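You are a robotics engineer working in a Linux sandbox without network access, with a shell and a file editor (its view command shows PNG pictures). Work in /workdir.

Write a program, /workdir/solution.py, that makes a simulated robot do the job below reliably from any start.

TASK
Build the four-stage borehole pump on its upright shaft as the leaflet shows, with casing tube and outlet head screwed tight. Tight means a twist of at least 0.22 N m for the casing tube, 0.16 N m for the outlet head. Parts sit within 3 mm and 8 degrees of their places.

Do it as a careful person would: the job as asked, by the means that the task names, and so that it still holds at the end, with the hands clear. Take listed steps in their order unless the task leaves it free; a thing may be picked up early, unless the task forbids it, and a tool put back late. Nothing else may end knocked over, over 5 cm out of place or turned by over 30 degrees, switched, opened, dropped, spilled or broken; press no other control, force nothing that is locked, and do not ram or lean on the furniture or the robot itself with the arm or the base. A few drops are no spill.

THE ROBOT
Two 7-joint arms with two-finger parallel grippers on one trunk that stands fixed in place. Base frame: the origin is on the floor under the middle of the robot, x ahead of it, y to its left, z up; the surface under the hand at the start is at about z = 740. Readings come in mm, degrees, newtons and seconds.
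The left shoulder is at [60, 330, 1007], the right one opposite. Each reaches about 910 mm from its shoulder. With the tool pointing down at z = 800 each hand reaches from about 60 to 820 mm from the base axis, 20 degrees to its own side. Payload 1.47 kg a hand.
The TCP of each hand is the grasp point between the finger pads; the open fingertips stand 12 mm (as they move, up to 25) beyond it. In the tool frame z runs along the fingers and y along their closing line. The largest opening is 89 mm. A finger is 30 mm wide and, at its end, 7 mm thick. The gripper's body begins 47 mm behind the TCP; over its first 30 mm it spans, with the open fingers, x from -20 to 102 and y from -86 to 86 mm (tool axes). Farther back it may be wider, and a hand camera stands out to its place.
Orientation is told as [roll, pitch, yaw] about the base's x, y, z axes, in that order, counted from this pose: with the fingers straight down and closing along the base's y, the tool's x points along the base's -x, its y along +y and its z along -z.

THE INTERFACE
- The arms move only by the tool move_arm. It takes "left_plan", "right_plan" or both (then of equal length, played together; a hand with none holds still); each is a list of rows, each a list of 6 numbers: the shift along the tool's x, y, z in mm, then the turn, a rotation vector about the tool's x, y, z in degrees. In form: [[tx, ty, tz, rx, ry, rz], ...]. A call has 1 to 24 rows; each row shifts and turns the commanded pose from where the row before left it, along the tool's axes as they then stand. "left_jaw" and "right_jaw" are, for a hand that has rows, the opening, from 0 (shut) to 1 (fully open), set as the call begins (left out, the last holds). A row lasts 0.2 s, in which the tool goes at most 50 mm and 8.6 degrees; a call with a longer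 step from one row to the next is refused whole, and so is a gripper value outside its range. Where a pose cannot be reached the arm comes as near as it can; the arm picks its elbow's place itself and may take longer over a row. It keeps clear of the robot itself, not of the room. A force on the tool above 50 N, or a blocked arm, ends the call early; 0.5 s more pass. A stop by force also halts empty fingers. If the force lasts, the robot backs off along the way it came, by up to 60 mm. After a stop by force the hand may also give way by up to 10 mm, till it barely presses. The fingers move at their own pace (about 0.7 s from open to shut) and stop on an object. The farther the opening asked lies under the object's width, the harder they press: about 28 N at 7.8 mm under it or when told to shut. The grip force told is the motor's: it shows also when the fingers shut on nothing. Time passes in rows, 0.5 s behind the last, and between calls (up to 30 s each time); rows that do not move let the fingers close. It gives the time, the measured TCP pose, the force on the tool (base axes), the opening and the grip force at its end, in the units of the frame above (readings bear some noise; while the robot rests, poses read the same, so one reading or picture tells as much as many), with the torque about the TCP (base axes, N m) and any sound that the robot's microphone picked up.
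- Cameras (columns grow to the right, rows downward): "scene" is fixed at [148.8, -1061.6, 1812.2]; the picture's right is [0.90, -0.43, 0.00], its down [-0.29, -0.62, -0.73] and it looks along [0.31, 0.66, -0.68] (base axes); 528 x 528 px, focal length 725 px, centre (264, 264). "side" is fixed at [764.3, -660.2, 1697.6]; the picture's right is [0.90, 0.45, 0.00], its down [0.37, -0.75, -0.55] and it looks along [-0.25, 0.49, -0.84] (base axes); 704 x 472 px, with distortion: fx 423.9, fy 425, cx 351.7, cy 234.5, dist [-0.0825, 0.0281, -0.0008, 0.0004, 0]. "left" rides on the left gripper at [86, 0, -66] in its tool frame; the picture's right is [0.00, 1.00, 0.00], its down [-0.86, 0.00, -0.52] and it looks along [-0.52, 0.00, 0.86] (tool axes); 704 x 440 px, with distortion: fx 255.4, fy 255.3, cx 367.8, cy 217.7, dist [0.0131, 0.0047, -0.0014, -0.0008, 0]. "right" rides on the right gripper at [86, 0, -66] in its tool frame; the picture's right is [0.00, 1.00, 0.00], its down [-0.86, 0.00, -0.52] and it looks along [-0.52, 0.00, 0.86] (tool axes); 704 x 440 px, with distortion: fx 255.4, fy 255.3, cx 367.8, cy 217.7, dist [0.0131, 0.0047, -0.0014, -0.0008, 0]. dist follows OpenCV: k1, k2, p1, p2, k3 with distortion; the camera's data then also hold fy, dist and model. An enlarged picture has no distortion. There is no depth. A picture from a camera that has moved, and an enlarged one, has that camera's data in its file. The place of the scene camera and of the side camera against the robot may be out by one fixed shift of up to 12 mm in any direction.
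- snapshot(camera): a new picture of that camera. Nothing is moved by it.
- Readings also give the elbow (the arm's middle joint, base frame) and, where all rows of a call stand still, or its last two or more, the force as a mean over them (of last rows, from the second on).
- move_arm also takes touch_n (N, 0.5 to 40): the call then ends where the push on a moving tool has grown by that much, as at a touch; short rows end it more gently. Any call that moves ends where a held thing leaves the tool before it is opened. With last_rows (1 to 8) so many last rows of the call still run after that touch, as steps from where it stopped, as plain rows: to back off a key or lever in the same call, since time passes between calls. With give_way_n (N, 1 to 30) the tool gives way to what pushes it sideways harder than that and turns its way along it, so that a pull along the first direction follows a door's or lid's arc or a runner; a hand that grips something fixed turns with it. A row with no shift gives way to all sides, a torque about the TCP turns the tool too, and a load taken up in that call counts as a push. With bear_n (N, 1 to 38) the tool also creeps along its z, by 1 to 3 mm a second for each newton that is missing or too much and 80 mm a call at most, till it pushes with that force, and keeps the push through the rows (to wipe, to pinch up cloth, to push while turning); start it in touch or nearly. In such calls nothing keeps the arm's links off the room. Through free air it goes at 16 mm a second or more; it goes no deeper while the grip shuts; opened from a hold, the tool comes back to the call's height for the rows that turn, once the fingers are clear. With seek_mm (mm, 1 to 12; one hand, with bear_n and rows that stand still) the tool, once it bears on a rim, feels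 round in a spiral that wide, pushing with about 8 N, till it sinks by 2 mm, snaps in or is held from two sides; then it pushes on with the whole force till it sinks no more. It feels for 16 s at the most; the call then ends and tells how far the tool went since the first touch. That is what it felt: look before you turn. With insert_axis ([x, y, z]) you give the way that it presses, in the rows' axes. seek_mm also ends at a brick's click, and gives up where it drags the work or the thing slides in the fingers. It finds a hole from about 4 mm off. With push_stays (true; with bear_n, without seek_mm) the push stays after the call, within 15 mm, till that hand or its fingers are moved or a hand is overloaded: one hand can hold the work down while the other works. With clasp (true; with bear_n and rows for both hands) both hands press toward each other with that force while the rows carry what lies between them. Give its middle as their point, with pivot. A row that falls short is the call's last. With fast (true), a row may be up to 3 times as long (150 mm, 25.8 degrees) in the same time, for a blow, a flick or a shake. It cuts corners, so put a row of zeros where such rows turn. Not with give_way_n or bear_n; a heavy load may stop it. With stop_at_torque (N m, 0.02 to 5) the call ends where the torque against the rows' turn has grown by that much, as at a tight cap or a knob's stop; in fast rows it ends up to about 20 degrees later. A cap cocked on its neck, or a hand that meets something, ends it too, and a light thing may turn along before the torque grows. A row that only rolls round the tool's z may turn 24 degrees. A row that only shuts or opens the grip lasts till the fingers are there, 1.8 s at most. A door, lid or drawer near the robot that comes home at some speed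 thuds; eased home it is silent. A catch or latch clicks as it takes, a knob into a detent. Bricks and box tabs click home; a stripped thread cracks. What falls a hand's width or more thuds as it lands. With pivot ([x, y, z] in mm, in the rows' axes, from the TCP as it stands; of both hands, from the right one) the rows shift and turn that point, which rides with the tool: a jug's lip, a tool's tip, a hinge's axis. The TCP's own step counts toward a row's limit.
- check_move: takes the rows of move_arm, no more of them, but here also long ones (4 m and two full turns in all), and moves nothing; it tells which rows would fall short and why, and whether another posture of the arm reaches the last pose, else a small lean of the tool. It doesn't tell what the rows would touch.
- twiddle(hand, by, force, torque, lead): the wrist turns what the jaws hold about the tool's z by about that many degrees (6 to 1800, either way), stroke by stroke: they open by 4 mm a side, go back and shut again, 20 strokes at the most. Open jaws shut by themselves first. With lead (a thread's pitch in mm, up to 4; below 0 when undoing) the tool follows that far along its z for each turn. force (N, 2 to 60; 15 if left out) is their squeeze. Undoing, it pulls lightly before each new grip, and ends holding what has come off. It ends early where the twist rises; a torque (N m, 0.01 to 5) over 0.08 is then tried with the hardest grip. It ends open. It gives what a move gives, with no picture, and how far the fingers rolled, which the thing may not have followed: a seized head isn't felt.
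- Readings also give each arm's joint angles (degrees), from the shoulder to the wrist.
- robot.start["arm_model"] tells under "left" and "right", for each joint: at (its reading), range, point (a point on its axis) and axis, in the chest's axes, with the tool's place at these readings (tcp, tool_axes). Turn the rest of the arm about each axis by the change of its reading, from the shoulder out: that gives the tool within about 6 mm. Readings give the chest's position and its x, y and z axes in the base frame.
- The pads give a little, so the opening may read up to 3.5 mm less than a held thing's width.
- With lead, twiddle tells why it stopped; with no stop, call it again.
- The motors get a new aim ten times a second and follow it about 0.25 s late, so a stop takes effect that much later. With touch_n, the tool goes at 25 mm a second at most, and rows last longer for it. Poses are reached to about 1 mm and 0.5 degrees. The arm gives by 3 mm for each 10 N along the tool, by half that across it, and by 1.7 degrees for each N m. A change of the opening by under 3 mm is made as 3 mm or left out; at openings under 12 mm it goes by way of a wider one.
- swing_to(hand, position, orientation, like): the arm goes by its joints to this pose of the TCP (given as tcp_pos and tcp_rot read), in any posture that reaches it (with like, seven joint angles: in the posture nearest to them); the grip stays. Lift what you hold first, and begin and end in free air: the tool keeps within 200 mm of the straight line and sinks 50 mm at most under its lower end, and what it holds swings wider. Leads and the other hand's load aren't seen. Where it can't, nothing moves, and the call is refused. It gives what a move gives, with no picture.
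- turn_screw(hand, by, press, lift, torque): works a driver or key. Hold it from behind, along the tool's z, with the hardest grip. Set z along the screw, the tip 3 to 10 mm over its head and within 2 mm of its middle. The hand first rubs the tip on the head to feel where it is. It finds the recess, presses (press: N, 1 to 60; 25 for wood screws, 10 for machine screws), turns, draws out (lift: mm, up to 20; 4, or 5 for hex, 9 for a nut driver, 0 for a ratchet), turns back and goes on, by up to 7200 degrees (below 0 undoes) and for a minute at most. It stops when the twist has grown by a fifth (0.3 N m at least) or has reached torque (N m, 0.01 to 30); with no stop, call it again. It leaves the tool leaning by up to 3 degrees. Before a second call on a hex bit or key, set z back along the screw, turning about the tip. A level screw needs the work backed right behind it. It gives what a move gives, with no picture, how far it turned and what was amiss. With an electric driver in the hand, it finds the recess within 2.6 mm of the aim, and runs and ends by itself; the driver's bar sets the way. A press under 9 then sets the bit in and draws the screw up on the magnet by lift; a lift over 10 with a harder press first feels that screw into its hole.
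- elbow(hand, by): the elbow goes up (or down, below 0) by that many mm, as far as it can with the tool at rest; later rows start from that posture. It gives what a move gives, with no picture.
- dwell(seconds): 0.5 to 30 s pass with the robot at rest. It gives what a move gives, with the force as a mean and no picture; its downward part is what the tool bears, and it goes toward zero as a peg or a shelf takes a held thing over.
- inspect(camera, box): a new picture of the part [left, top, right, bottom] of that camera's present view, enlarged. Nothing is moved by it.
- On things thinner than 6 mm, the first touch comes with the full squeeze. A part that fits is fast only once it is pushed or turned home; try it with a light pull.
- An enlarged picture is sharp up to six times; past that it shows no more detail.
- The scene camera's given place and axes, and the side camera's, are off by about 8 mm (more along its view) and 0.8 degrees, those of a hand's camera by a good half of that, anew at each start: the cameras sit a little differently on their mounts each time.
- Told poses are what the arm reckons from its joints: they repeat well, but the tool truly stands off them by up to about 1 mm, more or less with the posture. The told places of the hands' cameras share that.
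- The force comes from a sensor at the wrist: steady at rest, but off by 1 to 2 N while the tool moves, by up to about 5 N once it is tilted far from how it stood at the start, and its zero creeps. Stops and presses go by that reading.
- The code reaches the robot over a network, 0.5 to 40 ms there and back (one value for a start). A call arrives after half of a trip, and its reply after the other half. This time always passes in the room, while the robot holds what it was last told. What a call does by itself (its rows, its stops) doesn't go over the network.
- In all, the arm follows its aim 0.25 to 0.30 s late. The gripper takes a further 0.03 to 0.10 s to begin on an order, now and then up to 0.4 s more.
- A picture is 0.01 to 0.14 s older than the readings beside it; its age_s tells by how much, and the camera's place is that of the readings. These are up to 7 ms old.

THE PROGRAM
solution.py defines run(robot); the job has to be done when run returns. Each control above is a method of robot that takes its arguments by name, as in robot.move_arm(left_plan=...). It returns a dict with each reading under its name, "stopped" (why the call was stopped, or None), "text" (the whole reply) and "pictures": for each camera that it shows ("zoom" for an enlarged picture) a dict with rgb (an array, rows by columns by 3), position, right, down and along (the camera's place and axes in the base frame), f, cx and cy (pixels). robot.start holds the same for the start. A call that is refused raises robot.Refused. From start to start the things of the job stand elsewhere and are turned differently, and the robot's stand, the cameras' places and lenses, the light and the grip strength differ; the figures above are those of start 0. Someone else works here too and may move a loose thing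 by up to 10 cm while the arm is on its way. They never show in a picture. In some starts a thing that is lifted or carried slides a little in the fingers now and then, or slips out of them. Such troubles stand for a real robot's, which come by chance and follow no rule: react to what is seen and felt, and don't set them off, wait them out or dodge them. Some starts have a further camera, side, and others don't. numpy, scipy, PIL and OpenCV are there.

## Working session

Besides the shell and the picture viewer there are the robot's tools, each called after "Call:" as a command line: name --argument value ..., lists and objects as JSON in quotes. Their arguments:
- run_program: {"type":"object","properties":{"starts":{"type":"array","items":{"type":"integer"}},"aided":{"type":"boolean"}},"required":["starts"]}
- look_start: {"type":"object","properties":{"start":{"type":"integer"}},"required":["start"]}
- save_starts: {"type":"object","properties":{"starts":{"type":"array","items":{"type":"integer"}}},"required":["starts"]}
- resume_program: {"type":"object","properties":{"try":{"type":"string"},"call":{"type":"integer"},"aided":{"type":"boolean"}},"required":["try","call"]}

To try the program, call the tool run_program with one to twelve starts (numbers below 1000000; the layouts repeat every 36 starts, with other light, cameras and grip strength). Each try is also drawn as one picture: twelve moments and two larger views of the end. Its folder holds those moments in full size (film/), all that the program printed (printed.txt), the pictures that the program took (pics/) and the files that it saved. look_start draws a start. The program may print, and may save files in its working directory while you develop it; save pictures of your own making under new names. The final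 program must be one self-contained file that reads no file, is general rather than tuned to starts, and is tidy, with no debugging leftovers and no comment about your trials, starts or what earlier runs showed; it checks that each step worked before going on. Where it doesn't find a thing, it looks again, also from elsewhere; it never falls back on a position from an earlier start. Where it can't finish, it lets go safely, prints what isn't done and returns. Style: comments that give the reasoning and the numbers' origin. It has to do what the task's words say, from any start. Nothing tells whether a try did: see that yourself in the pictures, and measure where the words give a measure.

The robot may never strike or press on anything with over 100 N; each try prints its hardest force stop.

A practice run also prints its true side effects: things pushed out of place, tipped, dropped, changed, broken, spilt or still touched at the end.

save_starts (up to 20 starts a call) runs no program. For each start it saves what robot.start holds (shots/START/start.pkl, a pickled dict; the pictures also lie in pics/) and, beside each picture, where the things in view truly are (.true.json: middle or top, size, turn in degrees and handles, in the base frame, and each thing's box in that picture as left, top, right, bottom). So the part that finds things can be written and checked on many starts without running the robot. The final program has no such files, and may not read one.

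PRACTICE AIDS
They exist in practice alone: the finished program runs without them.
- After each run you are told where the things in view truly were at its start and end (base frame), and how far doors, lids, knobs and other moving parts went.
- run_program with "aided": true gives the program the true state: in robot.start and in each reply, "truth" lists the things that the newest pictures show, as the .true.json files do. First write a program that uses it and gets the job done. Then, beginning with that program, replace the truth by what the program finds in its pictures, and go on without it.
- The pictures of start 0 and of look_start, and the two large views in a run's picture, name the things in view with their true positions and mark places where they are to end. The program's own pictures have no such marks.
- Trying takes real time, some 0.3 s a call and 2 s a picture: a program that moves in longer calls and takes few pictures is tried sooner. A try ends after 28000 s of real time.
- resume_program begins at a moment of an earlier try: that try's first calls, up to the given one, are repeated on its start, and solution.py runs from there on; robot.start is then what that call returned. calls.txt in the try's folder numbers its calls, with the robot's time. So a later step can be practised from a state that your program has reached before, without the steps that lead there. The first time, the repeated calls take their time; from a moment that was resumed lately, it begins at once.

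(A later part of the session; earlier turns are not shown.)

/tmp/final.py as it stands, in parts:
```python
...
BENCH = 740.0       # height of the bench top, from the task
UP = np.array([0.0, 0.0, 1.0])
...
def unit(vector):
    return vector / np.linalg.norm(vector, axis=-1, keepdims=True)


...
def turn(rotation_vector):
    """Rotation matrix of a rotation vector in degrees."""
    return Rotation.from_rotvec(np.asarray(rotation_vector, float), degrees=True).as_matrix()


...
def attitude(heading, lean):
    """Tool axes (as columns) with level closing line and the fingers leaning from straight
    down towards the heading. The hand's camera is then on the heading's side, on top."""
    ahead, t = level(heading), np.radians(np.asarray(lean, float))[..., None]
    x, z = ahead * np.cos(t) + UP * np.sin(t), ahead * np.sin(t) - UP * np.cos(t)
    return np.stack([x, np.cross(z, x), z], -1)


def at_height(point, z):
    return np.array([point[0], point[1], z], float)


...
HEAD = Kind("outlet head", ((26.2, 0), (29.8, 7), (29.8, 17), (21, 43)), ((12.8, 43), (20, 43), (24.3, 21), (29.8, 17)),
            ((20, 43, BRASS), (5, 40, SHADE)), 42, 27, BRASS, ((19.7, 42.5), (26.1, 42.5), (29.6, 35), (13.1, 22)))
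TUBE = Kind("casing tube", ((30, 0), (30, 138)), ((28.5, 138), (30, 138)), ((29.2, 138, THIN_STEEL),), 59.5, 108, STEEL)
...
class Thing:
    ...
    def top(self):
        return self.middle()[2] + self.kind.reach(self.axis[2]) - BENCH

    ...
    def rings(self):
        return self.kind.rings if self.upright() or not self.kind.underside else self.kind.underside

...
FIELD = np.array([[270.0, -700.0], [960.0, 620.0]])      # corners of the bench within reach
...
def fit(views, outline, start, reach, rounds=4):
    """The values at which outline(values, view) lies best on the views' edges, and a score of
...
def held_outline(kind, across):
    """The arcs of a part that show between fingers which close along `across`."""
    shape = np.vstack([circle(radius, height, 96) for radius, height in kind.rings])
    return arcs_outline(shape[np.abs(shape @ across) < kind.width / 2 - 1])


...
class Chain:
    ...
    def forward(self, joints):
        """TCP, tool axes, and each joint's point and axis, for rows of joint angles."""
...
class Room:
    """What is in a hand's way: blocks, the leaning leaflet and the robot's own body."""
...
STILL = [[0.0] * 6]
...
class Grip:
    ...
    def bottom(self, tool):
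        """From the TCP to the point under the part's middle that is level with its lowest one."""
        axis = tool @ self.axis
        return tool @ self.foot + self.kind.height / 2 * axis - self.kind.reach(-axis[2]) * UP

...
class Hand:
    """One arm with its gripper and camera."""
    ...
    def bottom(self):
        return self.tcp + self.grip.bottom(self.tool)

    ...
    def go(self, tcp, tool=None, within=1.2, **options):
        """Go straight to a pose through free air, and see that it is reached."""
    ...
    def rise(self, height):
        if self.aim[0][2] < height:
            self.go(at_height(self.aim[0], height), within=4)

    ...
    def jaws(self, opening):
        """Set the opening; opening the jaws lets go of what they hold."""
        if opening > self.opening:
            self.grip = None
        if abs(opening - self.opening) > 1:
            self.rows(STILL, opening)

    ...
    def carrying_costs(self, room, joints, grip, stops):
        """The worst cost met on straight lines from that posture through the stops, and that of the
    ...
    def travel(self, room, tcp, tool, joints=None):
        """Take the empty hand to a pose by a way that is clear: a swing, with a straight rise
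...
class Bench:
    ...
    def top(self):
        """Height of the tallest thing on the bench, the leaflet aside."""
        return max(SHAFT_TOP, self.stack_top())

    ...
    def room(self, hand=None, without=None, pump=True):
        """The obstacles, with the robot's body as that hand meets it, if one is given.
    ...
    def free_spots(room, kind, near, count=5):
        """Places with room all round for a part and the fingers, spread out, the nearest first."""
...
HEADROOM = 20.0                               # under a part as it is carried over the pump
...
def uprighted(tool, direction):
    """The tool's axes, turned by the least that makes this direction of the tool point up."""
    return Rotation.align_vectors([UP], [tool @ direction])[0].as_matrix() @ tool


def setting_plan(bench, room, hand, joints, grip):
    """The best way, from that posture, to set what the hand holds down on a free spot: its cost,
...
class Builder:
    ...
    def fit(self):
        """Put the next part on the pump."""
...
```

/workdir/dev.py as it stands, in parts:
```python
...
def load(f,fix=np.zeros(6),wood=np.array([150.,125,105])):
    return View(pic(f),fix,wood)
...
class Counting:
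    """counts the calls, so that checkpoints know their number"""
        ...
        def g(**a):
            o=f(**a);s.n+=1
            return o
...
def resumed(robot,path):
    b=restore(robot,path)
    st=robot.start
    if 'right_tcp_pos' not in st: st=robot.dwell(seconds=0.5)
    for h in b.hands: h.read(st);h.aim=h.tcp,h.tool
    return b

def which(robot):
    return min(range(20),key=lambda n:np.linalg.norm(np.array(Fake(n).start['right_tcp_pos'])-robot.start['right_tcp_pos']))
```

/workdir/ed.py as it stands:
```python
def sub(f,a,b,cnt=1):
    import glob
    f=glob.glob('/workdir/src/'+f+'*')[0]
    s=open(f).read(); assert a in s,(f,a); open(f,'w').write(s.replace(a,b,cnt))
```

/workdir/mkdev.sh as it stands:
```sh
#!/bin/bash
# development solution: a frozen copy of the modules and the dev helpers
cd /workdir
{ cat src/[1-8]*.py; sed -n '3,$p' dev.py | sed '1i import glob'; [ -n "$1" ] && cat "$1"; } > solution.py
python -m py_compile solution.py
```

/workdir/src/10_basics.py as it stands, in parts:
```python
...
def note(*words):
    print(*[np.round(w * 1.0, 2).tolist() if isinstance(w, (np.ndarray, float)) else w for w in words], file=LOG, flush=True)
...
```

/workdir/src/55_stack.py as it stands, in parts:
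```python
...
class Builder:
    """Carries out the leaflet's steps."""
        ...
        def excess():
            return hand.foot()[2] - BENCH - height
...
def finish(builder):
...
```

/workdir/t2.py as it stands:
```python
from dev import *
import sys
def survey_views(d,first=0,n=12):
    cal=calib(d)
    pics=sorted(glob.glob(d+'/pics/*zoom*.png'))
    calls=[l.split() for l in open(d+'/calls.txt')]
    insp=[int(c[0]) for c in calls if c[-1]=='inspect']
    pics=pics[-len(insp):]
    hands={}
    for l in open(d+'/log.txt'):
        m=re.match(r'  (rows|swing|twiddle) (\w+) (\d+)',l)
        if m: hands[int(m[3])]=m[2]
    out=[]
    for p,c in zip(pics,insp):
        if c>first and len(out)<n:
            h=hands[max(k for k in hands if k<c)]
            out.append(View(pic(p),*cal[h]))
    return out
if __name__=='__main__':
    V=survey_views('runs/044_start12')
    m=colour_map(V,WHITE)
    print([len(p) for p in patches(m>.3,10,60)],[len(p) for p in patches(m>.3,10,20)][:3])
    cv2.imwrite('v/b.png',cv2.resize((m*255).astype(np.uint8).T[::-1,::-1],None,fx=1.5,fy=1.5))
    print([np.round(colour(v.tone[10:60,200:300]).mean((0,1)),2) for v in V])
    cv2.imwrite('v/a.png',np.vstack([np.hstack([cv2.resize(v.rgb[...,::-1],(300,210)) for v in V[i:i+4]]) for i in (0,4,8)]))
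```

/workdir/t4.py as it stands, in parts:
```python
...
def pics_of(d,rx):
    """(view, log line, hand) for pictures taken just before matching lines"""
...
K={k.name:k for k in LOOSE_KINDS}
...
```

View /workdir/runs/051_start8/film.png

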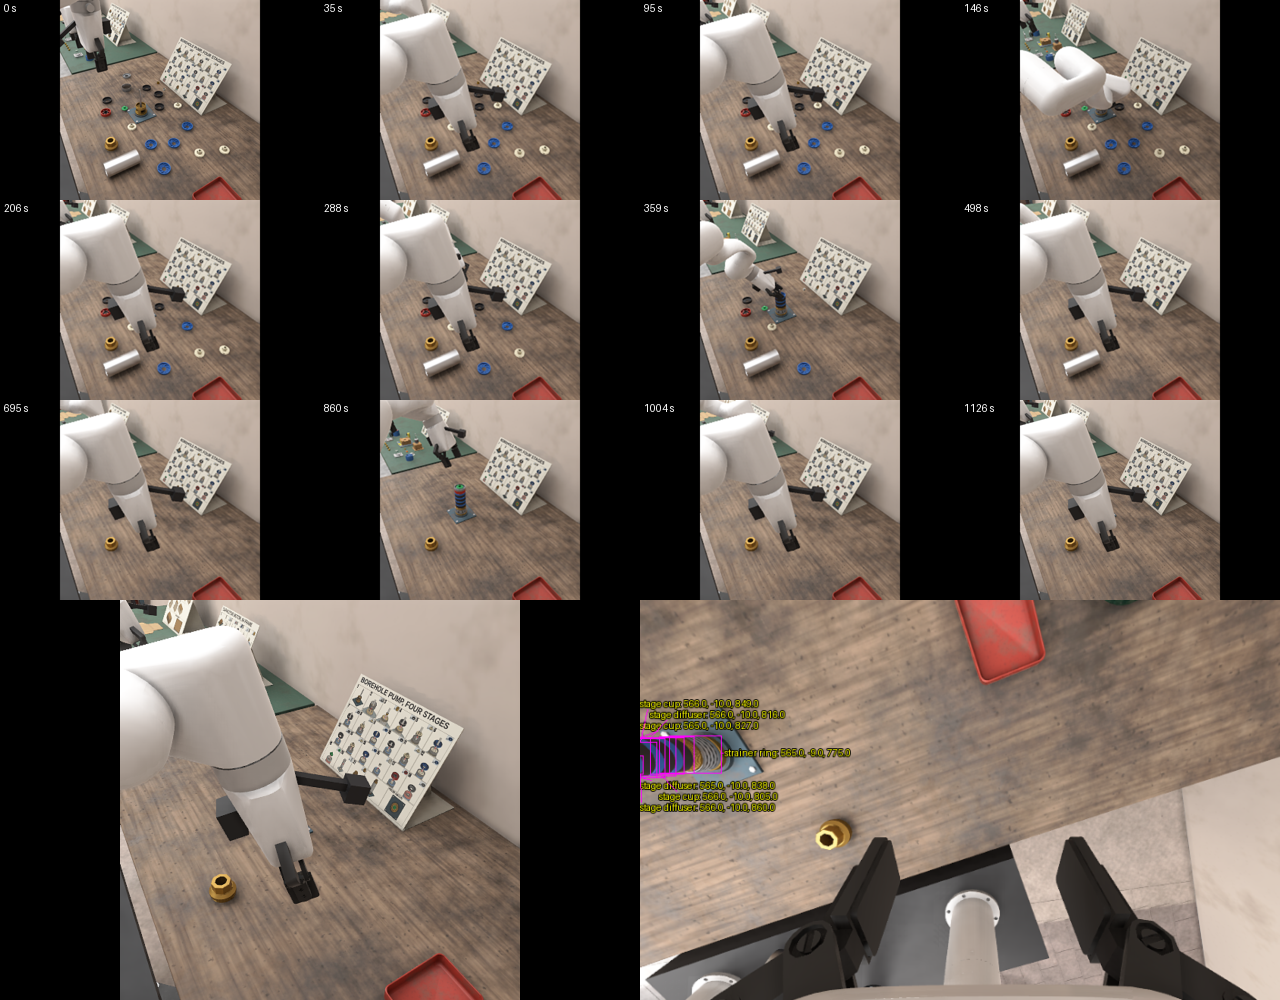

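```bash
cd /workdir; cat mont.py; cat t4.py | head -20; ls runs/051_start6/pics | grep -E "^0?(9[0-9]|10[0-2])" | head -20; ls runs/051_start8/pics | tail -30 | head -12; ls runs/051_start8/film; grep -n "LOST" -B3 runs/051_start8/log.txt | cut -c1-200
```

```text
import sys,glob,cv2,numpy as np
# usage: mont.py cols width files...
cols=int(sys.argv[1]);w=int(sys.argv[2]);fs=sys.argv[3:]
ims=[]
for f in fs:
    i=cv2.imread(f);i=cv2.resize(i,(w,int(i.shape[0]*w/i.shape[1])),interpolation=cv2.INTER_AREA)
    cv2.putText(i,f.split('/')[-1][:-4],(3,14),0,.5,(0,255,255),1);ims.append(i)
h=max(i.shape[0] for i in ims)
ims=[np.pad(i,((0,h-i.shape[0]),(0,0),(0,0))) for i in ims]
while len(ims)%cols: ims.append(ims[0]*0)
cv2.imwrite('/workdir/v/a.png',np.vstack([np.hstack(ims[i:i+cols]) for i in range(0,len(ims),cols)]))
from t2 import *
import subprocess
def pics_of(d,rx):
    """(view, log line, hand) for pictures taken just before matching lines"""
    cal=calib(d);pics=sorted(p for p in glob.glob(d+'/pics/*zoom*.png'))
    calls=[l.split() for l in open(d+'/calls.txt')]
    insp=[int(c[0]) for c in calls if c[-1]=='inspect']
    n=0;out=[];last=None
    for l in open(d+'/log.txt'):
        m=re.match(r'  (rows|swing|twiddle) \w+ (\d+)',l)
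        if m: n=int(m[2])
        if l.startswith('  picture'): n+=1;last=l
        if re.search(rx,l) and n in insp:
            h=last.split()[1];f=pics[insp.index(n)-len(insp)]
            out.append((f,cal[h],l.strip(),np.array(eval(re.findall(r'\[.*?\]',last)[0])),float(last.split()[-1])))
    return out
K={k.name:k for k in LOOSE_KINDS}
if __name__=='__main__':
  for d in ('runs/044_start0','runs/044_start6','runs/044_start12'):
    P=pics_of(d,'^CLOSE')
093_zoom.json
093_zoom.png
097_zoom.json
097_zoom.png
098_zoom.json
098_zoom.png
773_zoom.json
773_zoom.png
775_zoom.json
775_zoom.png
778_zoom.json
778_zoom.png
780_zoom.json
780_zoom.png
782_zoom.json
782_zoom.png
784_zoom.json
784_zoom.png
00_0s.png
01_35s.png
02_95s.png
03_146s.png
04_206s.png
05_288s.png
06_359s.png
07_498s.png
08_695s.png
09_860s.png
10_1004s.png
11_1126s.png
626-  shut 59.6
627-  rows left 382 575.3 6 {} tcp [390.4, -19.5, 1011.4] err [-0.06, 0.91, -67.35] j [60, -13, -1, 134, -54, 48, 94] F [1.7, -0.7, -1.3] w 0.0 stopped in row 5 (left hand): the held thing left the to
628-  EVENT 575.3 [390.4, -19.5, 1011.4] stopped in row 5 (left hand): the held thing left the tool; the commanded pose is now the measured one []
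629:LOST left [390.4, -19.5, 1011.4] 0.0
```

```bash
cd /workdir; ls runs/051_start8/pics | grep png | awk -F_ '$1>382 && $1<420' | tr '\n' ' '; ls runs/051_start6/pics | grep png | awk -F_ '$1>88 && $1<104' | tr '\n' ' '; python mont.py 4 330 $(ls runs/051_start8/pics/*zoom.png | awk -F/ '{split($4,a,"_"); if (a[1]>383 && a[1]<418) print}' | head -12) 
```

```text
383_zoom.png 384_zoom.png 387_zoom.png 391_zoom.png 392_zoom.png 399_zoom.png 402_zoom.png 403_zoom.png 405_zoom.png 417_zoom.png 418_zoom.png 089_zoom.png 093_zoom.png 097_zoom.png 098_zoom.png 
```

View /workdir/v/a.png

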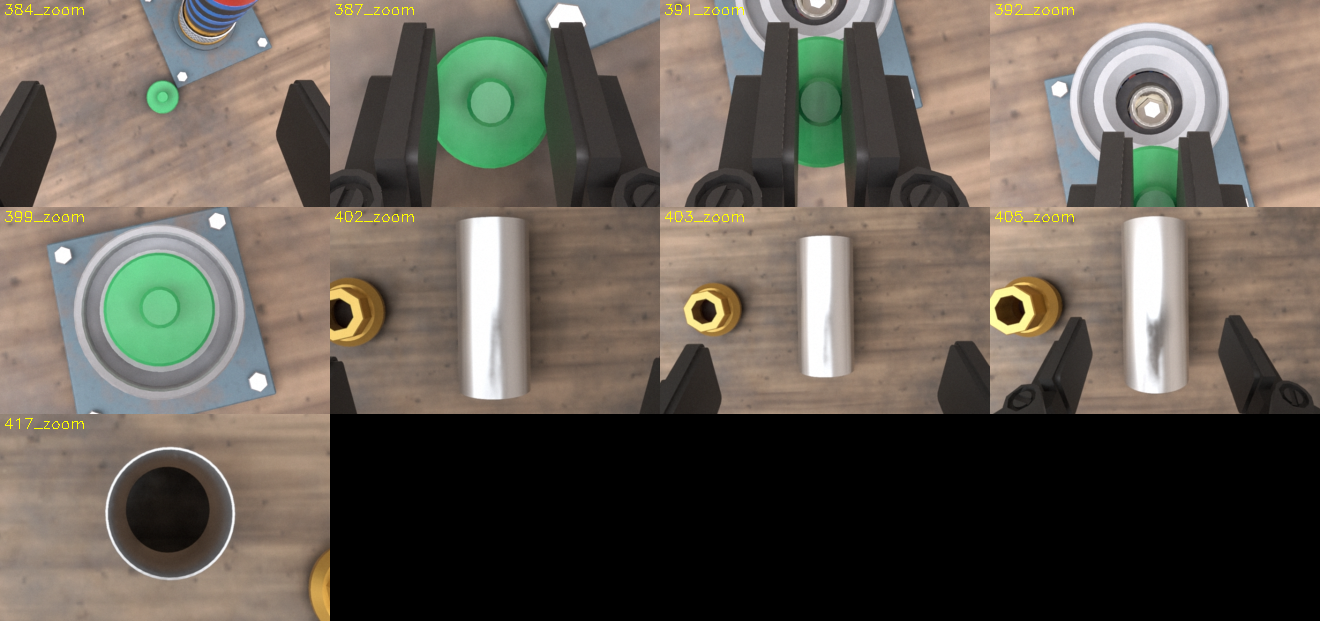

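```bash
cd /workdir; python mont.py 4 330 $(ls runs/051_start8/pics/*zoom.png | awk -F/ '{split($4,a,"_"); if (a[1]>420) print}' | head -13 | tail -12) ; grep -c . runs/051_start8/calls.txt; sed -n '375,392p' runs/051_start8/calls.txt | tr '\n' ';'; python - <<'EOF'
import cv2,glob,numpy as np
a=cv2.imread('/workdir/v/a.png');b=cv2.imread('/workdir/runs/051_start8/film/09_860s.png');print(a.shape,b.shape)
EOF
```

```text
758
375 566.2 s inspect;376 566.3 s inspect;377 567.8 s move_arm;378 571.4 s move_arm;379 571.4 s inspect;380 572.2 s move_arm;381 573.9 s move_arm;382 575.3 s move_arm;383 576.0 s move_arm;384 577.0 s move_arm;385 579.7 s swing_to;386 581.0 s swing_to;387 581.0 s inspect;388 583.0 s swing_to;389 583.1 s inspect;390 586.2 s swing_to;391 586.2 s inspect;392 589.1 s swing_to;(621, 1320, 3) (400, 640, 3)
```

View /workdir/v/a.png

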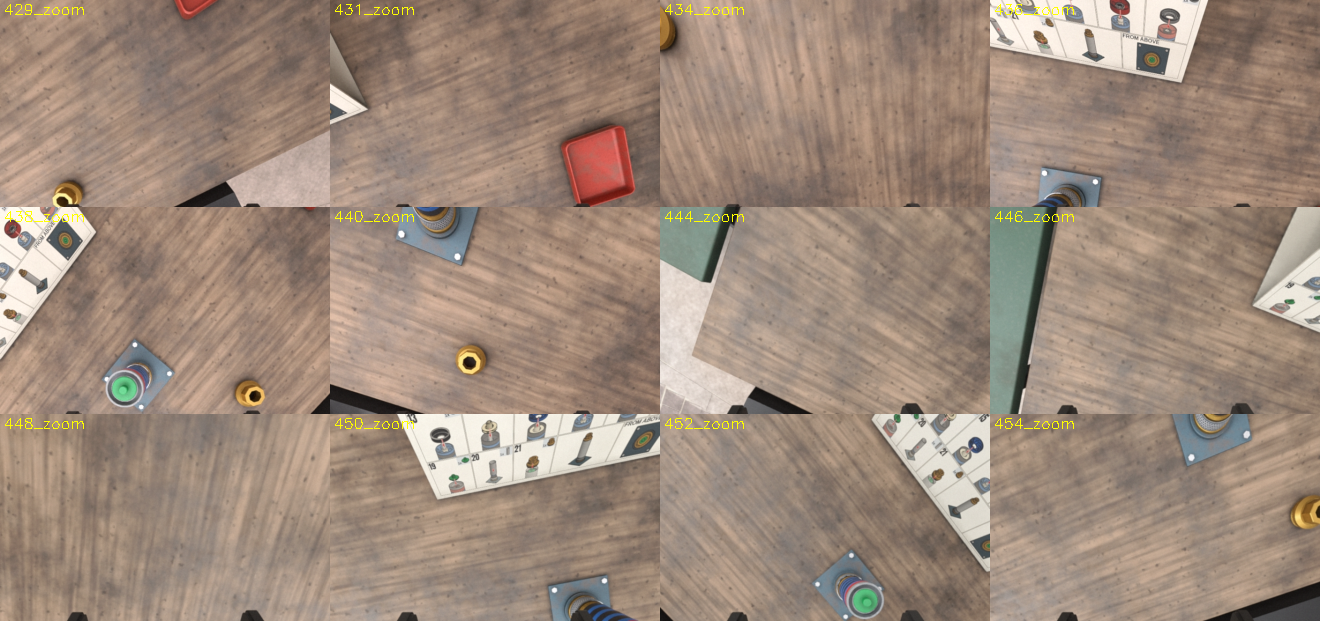

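```bash
cd /workdir; grep -c refused runs/051_start8/log.txt; grep refused runs/051_start8/log.txt | cut -c1-230 | head -5; for s in 5 6 10; do grep -c refused runs/051_start$s/log.txt; done; ls runs/051_start8/pics | head -5; ls runs/051_start8/ck_18*; cat > e4.py <<'EOF'

def run(robot):
    b=resumed(robot,'/workdir/runs/051_start8/ck_18fi_358.pkl')
    robot.snapshot(camera='scene')
    h=b.hands[1]
    t=attitude(0,5);h.travel(Room([]),np.array([260,40,1100.]),t)
    robot.snapshot(camera='left')
    robot.snapshot(camera='right')
EOF
./mkdev.sh e4.py
```

```text
0
0
1
0
000_left.json
000_left.png
000_right.json
000_right.png
000_scene.json
runs/051_start8/ck_18fi_358.pkl
```

Call:
resume_program --try "051_start8" --call 384

```text
start 8: the program ran to its end; ended at 579 s after 4 calls; force stops 0; side effects: bore casing is still touched; picture: runs/052_start8/film.png
truly, at the start (base frame, mm): strainer ring middle [592.0, 240.0, 753.0], turned 65.0 degrees; thrust spacer middle [794.0, 196.0, 746.0], turned 171.0 degrees; stage cup middle [446.0, 186.0, 748.0], turned -66.0 degrees; stage impeller middle [770.0, -57.0, 750.0], turned -68.0 degrees; stage diffuser middle [503.0, -225.0, 746.0], turned 25.0 degrees; stage cup middle [701.0, 181.0, 748.0], turned 96.0 degrees; stage impeller middle [478.0, -77.0, 750.0], turned -179.0 degrees; stage diffuser middle [596.0, -273.0, 746.0], turned -110.0 degrees; stage cup middle [730.0, 84.0, 748.0], turned -9.0 degrees; stage impeller middle [661.0, -374.0, 750.0], turned -176.0 degrees; stage diffuser middle [714.0, -218.0, 746.0], turned -121.0 degrees; stage cup middle [673.0, -19.0, 748.0], turned 92.0 degrees; stage impeller middle [766.0, -419.0, 750.0], turned -131.0 degrees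; stage diffuser middle [487.0, -361.0, 746.0], turned 52.0 degrees; bearing sleeve middle [788.0, 113.0, 745.0], turned 19.0 degrees; bearing spider middle [403.0, 86.0, 749.0], turned 108.0 degrees
truly, at the end (base frame, mm): strainer ring middle [565.0, -9.0, 775.0], turned 35.0 degrees; thrust spacer middle [565.0, -10.0, 794.0], turned 171.0 degrees; stage cup middle [566.0, -10.0, 871.0], turned -75.0 degrees; stage impeller middle [565.0, -10.0, 811.0], turned -29.0 degrees; stage diffuser middle [565.0, -10.0, 838.0], turned 45.0 degrees; stage cup middle [565.0, -10.0, 827.0], turned 66.0 degrees; stage impeller middle [565.0, -10.0, 877.0], turned -150.0 degrees; stage diffuser middle [566.0, -10.0, 816.0], turned -70.0 degrees; stage cup middle [566.0, -10.0, 805.0], turned 1.0 degrees; stage impeller middle [565.0, -10.0, 855.0], turned -149.0 degrees; stage diffuser middle [566.0, -10.0, 860.0], turned -91.0 degrees; stage cup middle [566.0, -10.0, 849.0], turned 103.0 degrees; stage impeller middle [565.0, -10.0, 833.0], turned -90.0 degrees; stage diffuser middle [566.0, -10.0, 882.0], turned 52.0 degrees; bearing sleeve middle [566.0, -10.0, 893.0], turned 0.0 degrees; bearing spider middle [567.0, -10.0, 894.0], turned 78.0 degrees
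```

```bash
cd /workdir; ls runs/052_start8/pics; python mont.py 2 660 $(ls runs/052_start8/pics/*.png | tail -3)
```

```text
428_scene.json
428_scene.png
430_left.json
430_left.png
431_right.json
431_right.png
```

View /workdir/v/a.png

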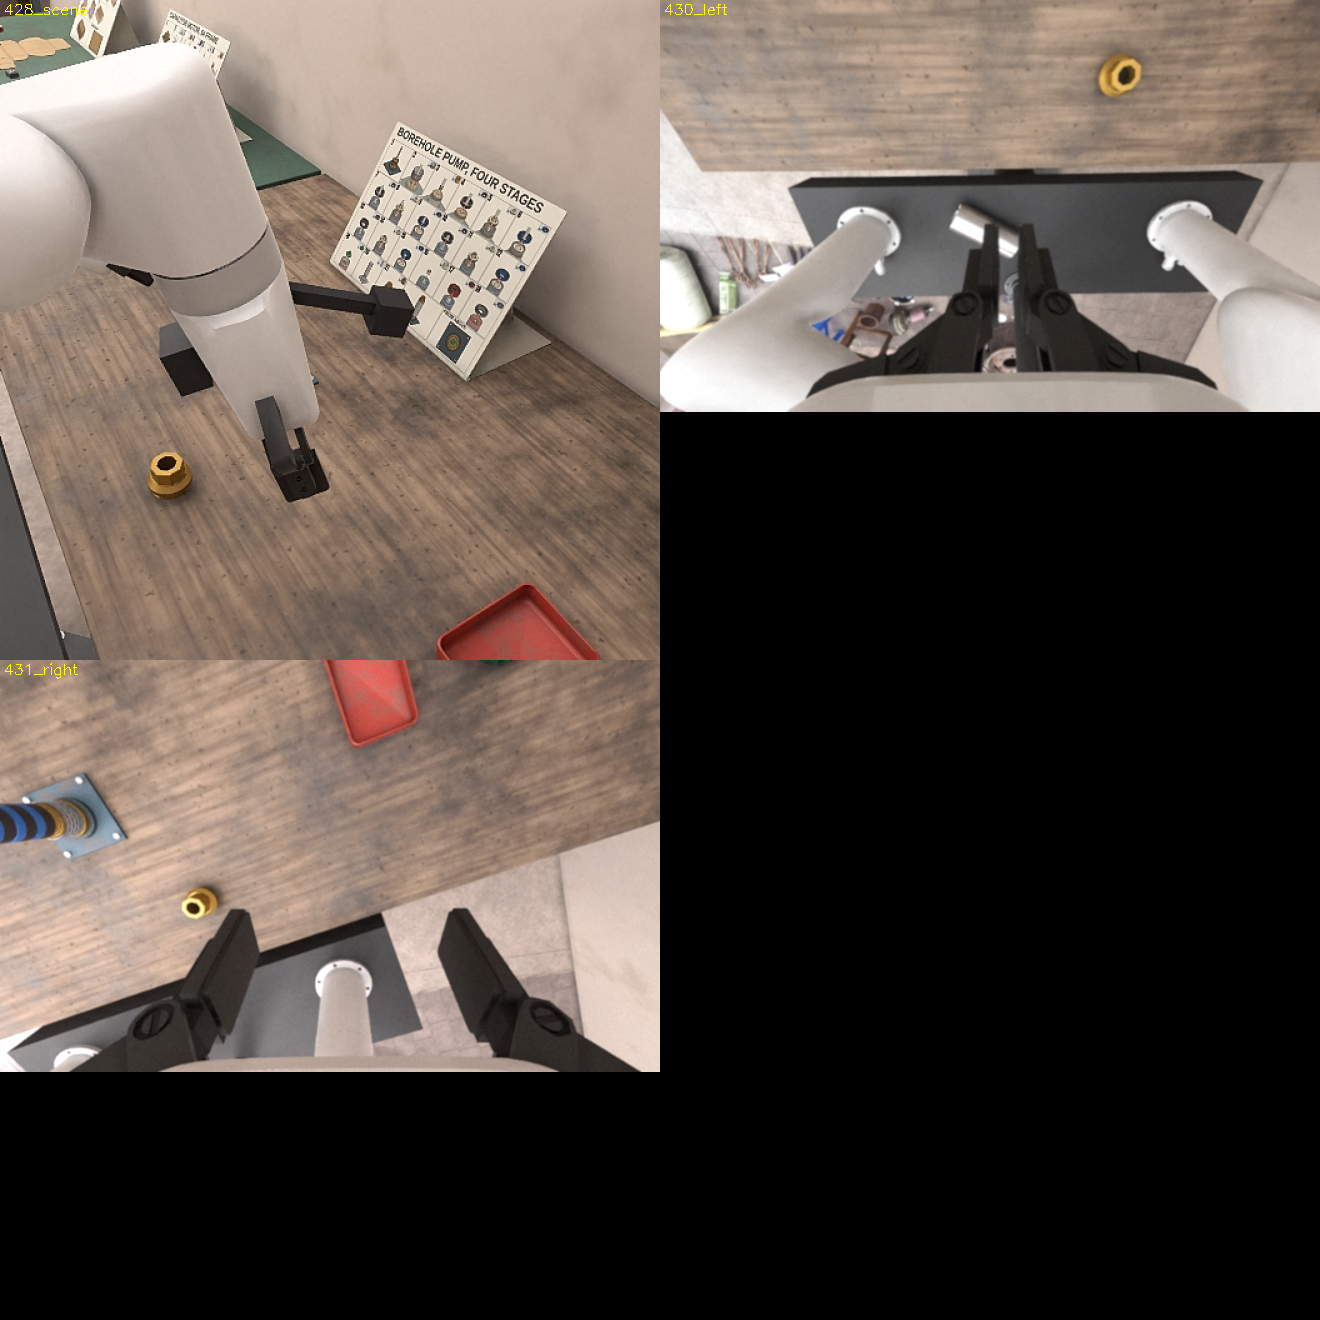

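```bash
cd /workdir; python mont.py 3 440 runs/051_start6/pics/093_zoom.png runs/051_start6/pics/097_zoom.png $(ls runs/051_start6/pics/*zoom.png | awk -F/ '{split($4,a,"_"); if (a[1]>98) print}' | head -1); cat runs/04[59]*/log.txt runs/051*/log.txt | awk '/^TAKE/{k=$2" "$3} /^  held/{gsub(/[\[\],]/,""); z=$4; if (z>2.5||z<-2.5) print k,$2,$3,$4,$5} /^  held/{n++} END{print n}' | head -40; for f in runs/0[345]*/log.txt; do awk -v f=$f '/^TAKE/{k=$2" "$3; p=$4" "$5} /^LOST/{lost=1; lk=k; lp=$3" "$4" "$5; next} lost&&/^TAKE/{print f,lk,"lost at",lp,"->",k,p,$7,$8,$9; lost=0}' $f; done | cut -c1-170
```

```text
stage cup -0.3 1.14 -7.44 0.55
stage cup 0.59 -0.35 -4.33 0.81
stage cup -3.06 0.54 -5.44 0.77
stage impeller -0.4 -1.68 -4.0 0.69
outlet head -0.2 -0.4 -3.22 0.73
stage impeller 1.14 -1.28 -13.33 0.55
stage impeller -0.79 -0.15 12.89 0.36
185
runs/030_start1/log.txt stage diffuser lost at [692.8, -19.2, 912.8] -> stage diffuser [692.0, -28.44, left heading 30.0
runs/031_start4/log.txt valve seat lost at [675.8, 161.9, 952.1] -> valve seat [730.5, 223.8, left heading -67.5
runs/031_start9/log.txt outlet head lost at [693.7, -470.6, 910.8] -> outlet head [704.82, -474.17, right heading -75.0
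runs/036_start9/log.txt casing tube lost at [567.2, -294.9, 979.7] -> casing tube [572.45, -302.76, right heading 111.02
runs/036_start9/log.txt casing tube lost at [419.9, -173.9, 1011.3] -> casing tube [420.0, -181.97, left heading -7.5
runs/041_start5/log.txt stage cup lost at [345.4, -23.0, 948.0] -> stage cup [651.5, 199.77, left heading 45.0
runs/042_start9/log.txt outlet head lost at [693.8, -471.7, 916.7] -> outlet head [703.13, -468.52, [0.0, 0.0, 1.0]
runs/042_start9/log.txt casing tube lost at [393.8, -65.4, 981.4] -> casing tube [396.5, -64.57, [0.0, 0.0, 1.0]
runs/043_start0/log.txt bearing spider lost at [716.2, 359.7, 944.0] -> valve seat [719.81, 42.66, [-0.0, -0.0, -1.0]
runs/044_start0/log.txt valve seat lost at [600.9, 180.0, 918.0] -> stage cup [400.0, 299.0, [-0.0, -0.0, -1.0]
runs/045_start12/log.txt poppet [714.4, lost at [605.5, 37.1, 966.0] -> casing tube [709.98, -341.68, [-0.73, 0.68, 0.0]
runs/045_start12/log.txt outlet head lost at [809.0, -216.6, 1000.4] -> outlet head [679.88, -202.08, [0.0, 0.0, 1.0]
runs/045_start4/log.txt stage cup lost at [489.3, 259.9, 887.6] -> stage cup [495.0, 260.7, [0.0, 0.0, 1.0]
runs/045_start4/log.txt bearing spider lost at [609.3, 74.6, 947.1] -> bearing spider [610.0, 109.6, [0.0, 0.0, 1.0]
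runs/045_start9/log.txt valve seat lost at [481.5, -38.7, 948.7] -> valve seat [405.0, 31.41, [0.0, 0.0, 1.0]
runs/045_start9/log.txt outlet head lost at [678.4, -207.4, 867.1] -> casing tube [399.53, -60.07, [-0.0, -0.0, -1.0]
runs/045_start9/log.txt casing tube lost at [392.8, -64.5, 1015.4] -> casing tube [308.67, -41.9, [0.98, -0.21, 0.0]
runs/049_start12/log.txt outlet head lost at [601.3, -255.7, 987.9] -> outlet head [630.47, -239.21, [-0.93, -0.2, -0.32]
runs/049_start12/log.txt outlet head lost at [627.6, -240.4, 985.5] -> outlet head [503.5, -227.74, [0.0, 0.0, 1.0]
runs/051_start5/log.txt casing tube lost at [394.5, 99.6, 1048.2] -> casing tube [402.5, 111.84, [0.0, 0.0, 1.0]
```

View /workdir/v/a.png

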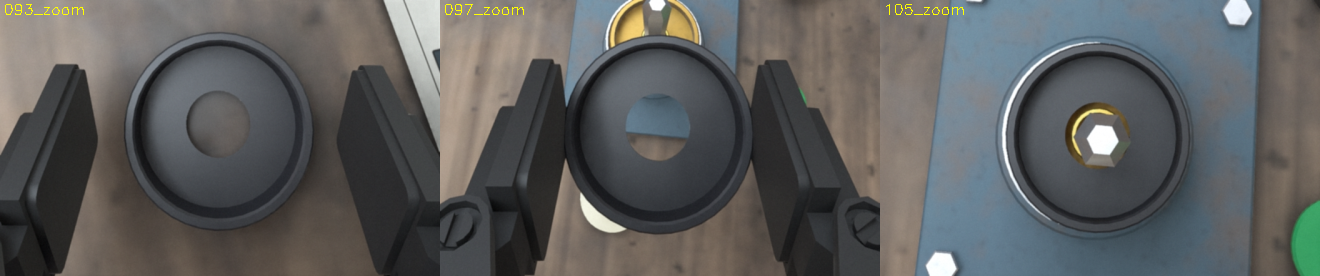

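```bash
cd /workdir; cat > t8.py <<'EOF'
from t4 import *
import sys
P=pics_of(sys.argv[1],sys.argv[2])
for p in P: print(p[0],p[2])
subprocess.run(['python','mont.py','3','440']+[p[0] for p in P][:9])
EOF
python t8.py runs/051_start6 'held .*(-13.33|12.89)|bore -29.26'
```

```text
runs/051_start6/pics/114_zoom.png bore -29.26 0.97
runs/051_start6/pics/118_zoom.png held [1.14, -1.28, -13.33] 0.55
runs/051_start6/pics/123_zoom.png held [-0.79, -0.15, 12.89] 0.36
```

View /workdir/v/a.png

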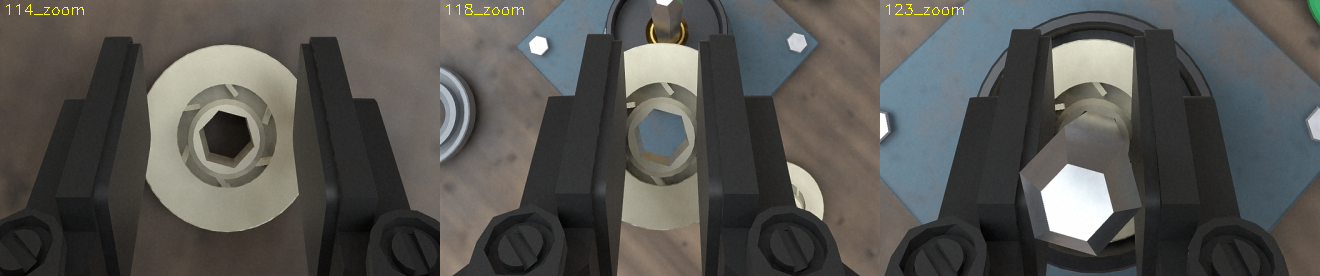

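```bash
cd /workdir; cat > t9.py <<'EOF'
from t4 import *
import sys
rows=[]
for d in sorted(glob.glob('runs/045*')+glob.glob('runs/051*')):
    kinds=[];k=None
    for l in open(d+'/log.txt'):
        if l.startswith('TAKE'): k=l[5:l.index(' [')]
        if l.startswith('  held'): kinds.append(k)
    P=pics_of(d,'^  held')
    assert len(P)==len(kinds),(d,len(P),len(kinds))
    for (f,cal,l,pt,r),k in zip(P,kinds):
        kind=K[k]
        if kind.radius<10: continue
        v=load(f,*cal);exp=pt-kind.rings[0][1]*UP
        o=held_outline(kind,unit(v.axes[:,0]*[1,1,0]))
        a,sa=fit([v],o,exp,(4,4,0));b,sb=fit([v],o,exp,(4,4,9));c,sc=fit([v],o,exp,(4,4,4.5))
        rows.append((k,d[5:],f[-12:-9],*(a-exp)[:2],sa,(b-exp)[2],sb,(c-exp)[2],sc))
pickle.dump(rows,open('/tmp/held.pkl','wb'))
for k in sorted({r[0] for r in rows}):
    R=np.array([r[3:] for r in rows if r[0]==k]);print(k,len(R),'fixed score',np.percentile(R[:,2],[0,10,50]),'free z',np.percentile(R[:,3],[0,10,50,90,100]),'gain',np.percentile(R[:,4]-R[:,2],[50,90,100]))
for r in rows:
    if abs(r[6])>2.5 or abs(r[8])>2.5 or r[5]<0.55: print(r[:3],np.array(r[3:]))
EOF
time python t9.py
```

```text
bearing spider 8 fixed score [0.76 0.77 0.77] free z [-1.89 -1.42 -1.   -0.38 -0.22] gain [0.02 0.06 0.09]
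casing tube 12 fixed score [0.61 0.63 0.75] free z [-1.44 -1.2  -0.72 -0.13  0.22] gain [0.04 0.16 0.2 ]
outlet head 16 fixed score [0.58 0.69 0.71] free z [-3.22 -1.72 -1.39 -0.33 -0.11] gain [0.   0.01 0.15]
poppet 8 fixed score [0.85 0.9  0.93] free z [-1.33 -1.02 -0.61 -0.08  0.  ] gain [0.   0.02 0.02]
stage cup 37 fixed score [0.48 0.61 0.7 ] free z [-7.33 -1.93 -0.67  0.04  0.44] gain [0.   0.07 0.29]
stage diffuser 33 fixed score [0.76 0.83 0.87] free z [-2.11 -1.78 -0.67 -0.11  0.67] gain [0.01 0.08 0.11]
stage impeller 35 fixed score [0.2  0.63 0.68] free z [-13.33  -1.69  -0.89  -0.04  12.89] gain [0.   0.03 0.16]
strainer ring 8 fixed score [0.65 0.65 0.78] free z [-1.78 -1.47  0.11  0.7   0.78] gain [0.04 0.17 0.19]
valve seat 8 fixed score [0.71 0.73 0.76] free z [-0.89 -0.5  -0.17  0.4   0.56] gain [0.01 0.02 0.04]
('stage cup', '045_start2', '276') [ 0.59  0.35  0.61 -7.33  0.55  0.06  0.61]
('stage cup', '045_start2', '280') [-0.25  0.1   0.73 -4.33  0.81 -0.56  0.74]
('stage cup', '045_start9', '212') [-3.06  0.69  0.48 -5.44  0.77 -5.44  0.77]
('stage cup', '045_start9', '272') [ 0.79  0.79  0.71  0.    0.71 -6.06  0.59]
('stage impeller', '045_start9', '291') [-0.35 -1.09  0.54 -4.    0.69 -4.    0.69]
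('outlet head', '051_start10', '453') [-0.05 -0.59  0.58 -3.22  0.73 -3.22  0.73]
('stage cup', '051_start5', '157') [-0.2   0.84  0.69 -0.89  0.71 -5.5   0.57]
('stage impeller', '051_start6', '118') [  0.94  -1.63   0.66 -13.33   0.55  -0.67   0.66]
('stage impeller', '051_start6', '123') [-0.4  -0.15  0.2  12.89  0.36  6.67  0.27]
real	0m22.993s
user	0m23.003s
sys	0m0.230s
```

```bash
cd /workdir; cp -r src src_v3; cat > /tmp/p1.py <<'EOF'
import sys; sys.path.insert(0,'/workdir')
from ed import sub
sub('55','''        # From above, height shows only as size: to about 1.5 mm, and not at all for small parts.
        foot, score = fit([view], outline, expected, (4, 4, 9 if kind.radius > 10 else 0))
        note("  held", foot - expected, score)
        if abs(foot[2] - expected[2]) < 1.5:
            foot, score = fit([view], outline, at_height(foot, expected[2]), (1, 1, 0), 3)
''','''        # From above, height shows only as size: to about 1.5 mm, and not at all for small parts.
        # So it counts as having slid up or down only where that fits clearly better.
        slides = np.arange(-9, 4, 1.5) if kind.radius > 10 else [0]
        fits = {slide: fit([view], outline, expected + slide * UP, (4, 4, 0)) for slide in slides}
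        slide = max(slides, key=lambda slide: fits[slide][1] + 0.08 * (abs(slide) < 2))
        foot, score = fits[slide if abs(slide) > 2 else 0]
        note("  held", foot - expected, score)
''')
sub('55','''            # A touch is only felt for sure when the move would go on by 10 mm.
            touched = hand.feel_down(excess() + 10)''','''            touched = hand.feel_down(excess() + OVERSHOOT)''')
sub('55','hand.feel_down(hand.aim[0][2] - goal[2] + 12)','hand.feel_down(hand.aim[0][2] - goal[2] + OVERSHOOT)')
sub('30','''OUT_OF_REACH = 1000.0 ''','''OVERSHOOT = 22.0                              # a touch is only felt for sure if the move would go on by 10 mm
OUT_OF_REACH = 1000.0 ''')
sub('30','''    def feel_down(self, depth):''','''    def lift(self, height):
        """Rise till what it holds, or else its fingertips, are this high over the bench."""
        lowest = self.bottom()[2] if self.grip else self.tcp[2] - 30
        self.rise(self.tcp[2] + BENCH + height - lowest)

    def feel_down(self, depth):''')
sub('55','''            lowest = hand.bottom()[2] if hand.grip else hand.tcp[2] - 30
            if not hand.grip:
                hand.jaws(hand.opening + 10)
            hand.rise(hand.tcp[2] + BENCH + self.bench.top() + HEADROOM - lowest)
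''','''            if not hand.grip:
                hand.jaws(hand.opening + 10)
            hand.lift(self.bench.top() + HEADROOM)
''')
sub('55','''        bench, grip = self.bench, hand.grip
        turns = np.arange(-150.0, 151, 10)''','''        bench, grip = self.bench, hand.grip
        hand.lift(bench.top() + HEADROOM)
        turns = np.arange(-150.0, 151, 10)''')
sub('50','''    """Take the part that the hand has approached, and lift it clear of all other things."""''','''    """Close the fingers on the part that the hand has approached."""''')
sub('50','''    hand.rise(BENCH + bench.top() + HEADROOM + grasp.offset[2])
''','')
sub('50','''    hand.go(thing.foot + grasp.offset + 75 * UP, within=4''','''    hand.go(thing.foot + grasp.offset + LOW_FLIGHT * UP, within=4''')
sub('50','''HEADROOM = 20.0                               # under a part as it is carried over the pump
''','''HEADROOM = 20.0                               # under a part as it is carried over the pump
LOW_FLIGHT = 75.0                             # clears the lying tube and all other loose parts
''')
sub('50','''    """Costs of taking a thing from these poses, with the postures there and high above."""''','''    """Costs of taking a thing from these poses, coming from high above, and the postures there."""''')
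sub('50','return costs, joints, raised','return costs, joints')
sub('50','costs, joints, _ = judge_poses','costs, joints = judge_poses')
sub('50','costs, joints, raised = judge_poses','costs, joints = judge_poses')
sub('50','setting_plan(bench, room, hand, raised[i], grip)','setting_plan(bench, room, hand, joints[i], grip)')
sub('50','''    the TCP at the touch, the height from which it comes down, and the tool's axes."""
    tcp, tool = (value[0] for value in hand.chain.forward(joints[None])[:2])
    tool = uprighted(tool, grip.axis if grip.upward is None else grip.upward)
    ways = itertools.product(bench.free_spots(room, grip.kind, tcp), (90.0, bench.top() + HEADROOM), range(-120, 121, 30))
    spots, heights, turns = (np.array(column) for column in zip(*ways))
    spins = turn(np.outer(turns, UP))
    ends, tools = spots - spins @ grip.bottom(tool), spins @ tool
    costs = hand.carrying_costs(room, joints, grip, [(ends + np.outer(heights, UP), tools), (ends, tools)])
    costs += np.linalg.norm(ends - tcp, axis=1) / 300 + np.abs(turns) / 100
''','''    the TCP at the touch, the height at which it is carried, and the tool's axes."""
    tcp, held = (value[0] for value in hand.chain.forward(joints[None])[:2])
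    tool = uprighted(held, grip.axis if grip.upward is None else grip.upward)
    ways = itertools.product(bench.free_spots(room, grip.kind, tcp), (LOW_FLIGHT, bench.top() + HEADROOM), range(-120, 121, 30))
    spots, heights, turns = (np.array(column) for column in zip(*ways))
    spins = turn(np.outer(turns, UP))
    ends, tools = spots - spins @ grip.bottom(tool), spins @ tool
    starts = tcp + np.outer(np.maximum(BENCH + heights - (tcp + grip.bottom(held))[2], 0), UP)
    stops = [(starts, np.tile(held, (len(starts), 1, 1))), (ends + np.outer(heights, UP), tools), (ends, tools)]
    # Short, low ways that end far from the bench's edges are liked best.
    costs = hand.carrying_costs(room, joints, grip, stops) + exposure(spots) / 15
    costs += np.linalg.norm(ends - tcp, axis=1) / 300 + np.abs(turns) / 100 + heights / 50
''')
sub('50','''    hand.go(end + height * UP, tool, within=4)
    hand.go(end + 70 * UP, within=4)
    if not hand.feel_down(85):''','''    hand.lift(height)
    hand.go(end + height * UP, tool, within=4)
    if not hand.feel_down(height + OVERSHOOT):''')
sub('40','''        """Places with room all round for a part and the fingers, spread out, the nearest first."""
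        spots = np.array([[x, y, BENCH] for x in range(400, 720, 20) for y in range(-460, 461, 20)], float)
        gaps = room.gaps(spots + UP, kind.radius)
        spots = spots[gaps >= min(60, gaps.max())]
        chosen = []
        for spot in sorted(spots, key=lambda spot: np.linalg.norm(spot - near)):''','''        """Places with room all round for a part and the fingers, spread out, the handiest first."""
        spots = np.array([[x, y, BENCH] for x in range(400, 720, 20) for y in range(-460, 461, 20)], float)
        gaps = room.gaps(spots + UP, kind.radius)
        spots = spots[gaps >= min(52 + kind.height / 2, np.percentile(gaps, 97))]
        chosen = []
        for spot in sorted(spots, key=lambda spot: np.linalg.norm(spot - near) + 3 * exposure(spot)):''')
sub('40','''

class Bench:''','''

def exposure(spots):
    """How much nearer than 300 mm to an edge of the bench these spots are: round parts can roll off."""
    return np.maximum(np.maximum(FIELD[0, 0] + 300 - spots[..., 0], np.abs(spots[..., 1]) - FIELD[1, 1] + 300), 0)


class Bench:''')
EOF
python /tmp/p1.py; cat >> dev.py <<'EOF'

def dropping(seed,p,kinds=None):
    """fault injection: now and then a carried part is let go half way"""
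    rng=np.random.default_rng(seed);orig=Hand.rows
    def rows(s,rows,opening=None,**o):
        if s.grip and not o and opening is None and len(rows)>=2 and any(map(any,rows)) and rng.random()<(p if kinds is None else kinds.get(s.grip.kind,p)):
            k=int(rng.integers(1,len(rows)));orig(s,rows[:k]);g=s.grip
            note('INJECT',g.kind.name,s.bottom())
            s.grip=None;s.aim=s.tcp,s.tool
            orig(s,STILL,min(g.width+14,88));s.grip=g;orig(s,STILL,0.)
            return
        orig(s,rows,opening,**o)
    Hand.rows=rows
EOF
cat > e10.py <<'EOF'

def run(robot):
    dropping(which(robot)+100,0.12,{TUBE:0.2,HEAD:0.2})
    robot = Counting(robot)
    finish(Builder(robot))
EOF
./mkdev.sh e10.py; cat > sm.sh <<'EOF'
#!/bin/bash
# summary of a run: setbacks, and grasps that were not plain
awk '/^TAKE/{if ($0 !~ /\[0.0, 0.0, 1.0\]/ || $NF>15) print; next} /^(INJECT|LOST|SETBACK|REJECT|SET DOWN|SCREWED)|pressed|NEW/{print} /^MAP/{if ($NF!="[]") print "MAP missing", substr($0,index($0,")) ")+3)}' $1/log.txt | sed -e 's/-0\.0\([], ]\)/0\1/g; s/\.[0-9][0-9]*\([], ]\)/&/g; s/, 740\.0\]/]/g; s/\.0\([],]\)/\1/g; s/heading/h/; s/the twist.*//' | cut -c1-${2:-130}
EOF
chmod +x sm.sh; grep -n "def take_off" -A3 src/55_stack.py | head -3
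```

```text
295:    def take_off(self):
296-        """Take the last part off the pump again, and set it down."""
297-        bench = self.bench
```

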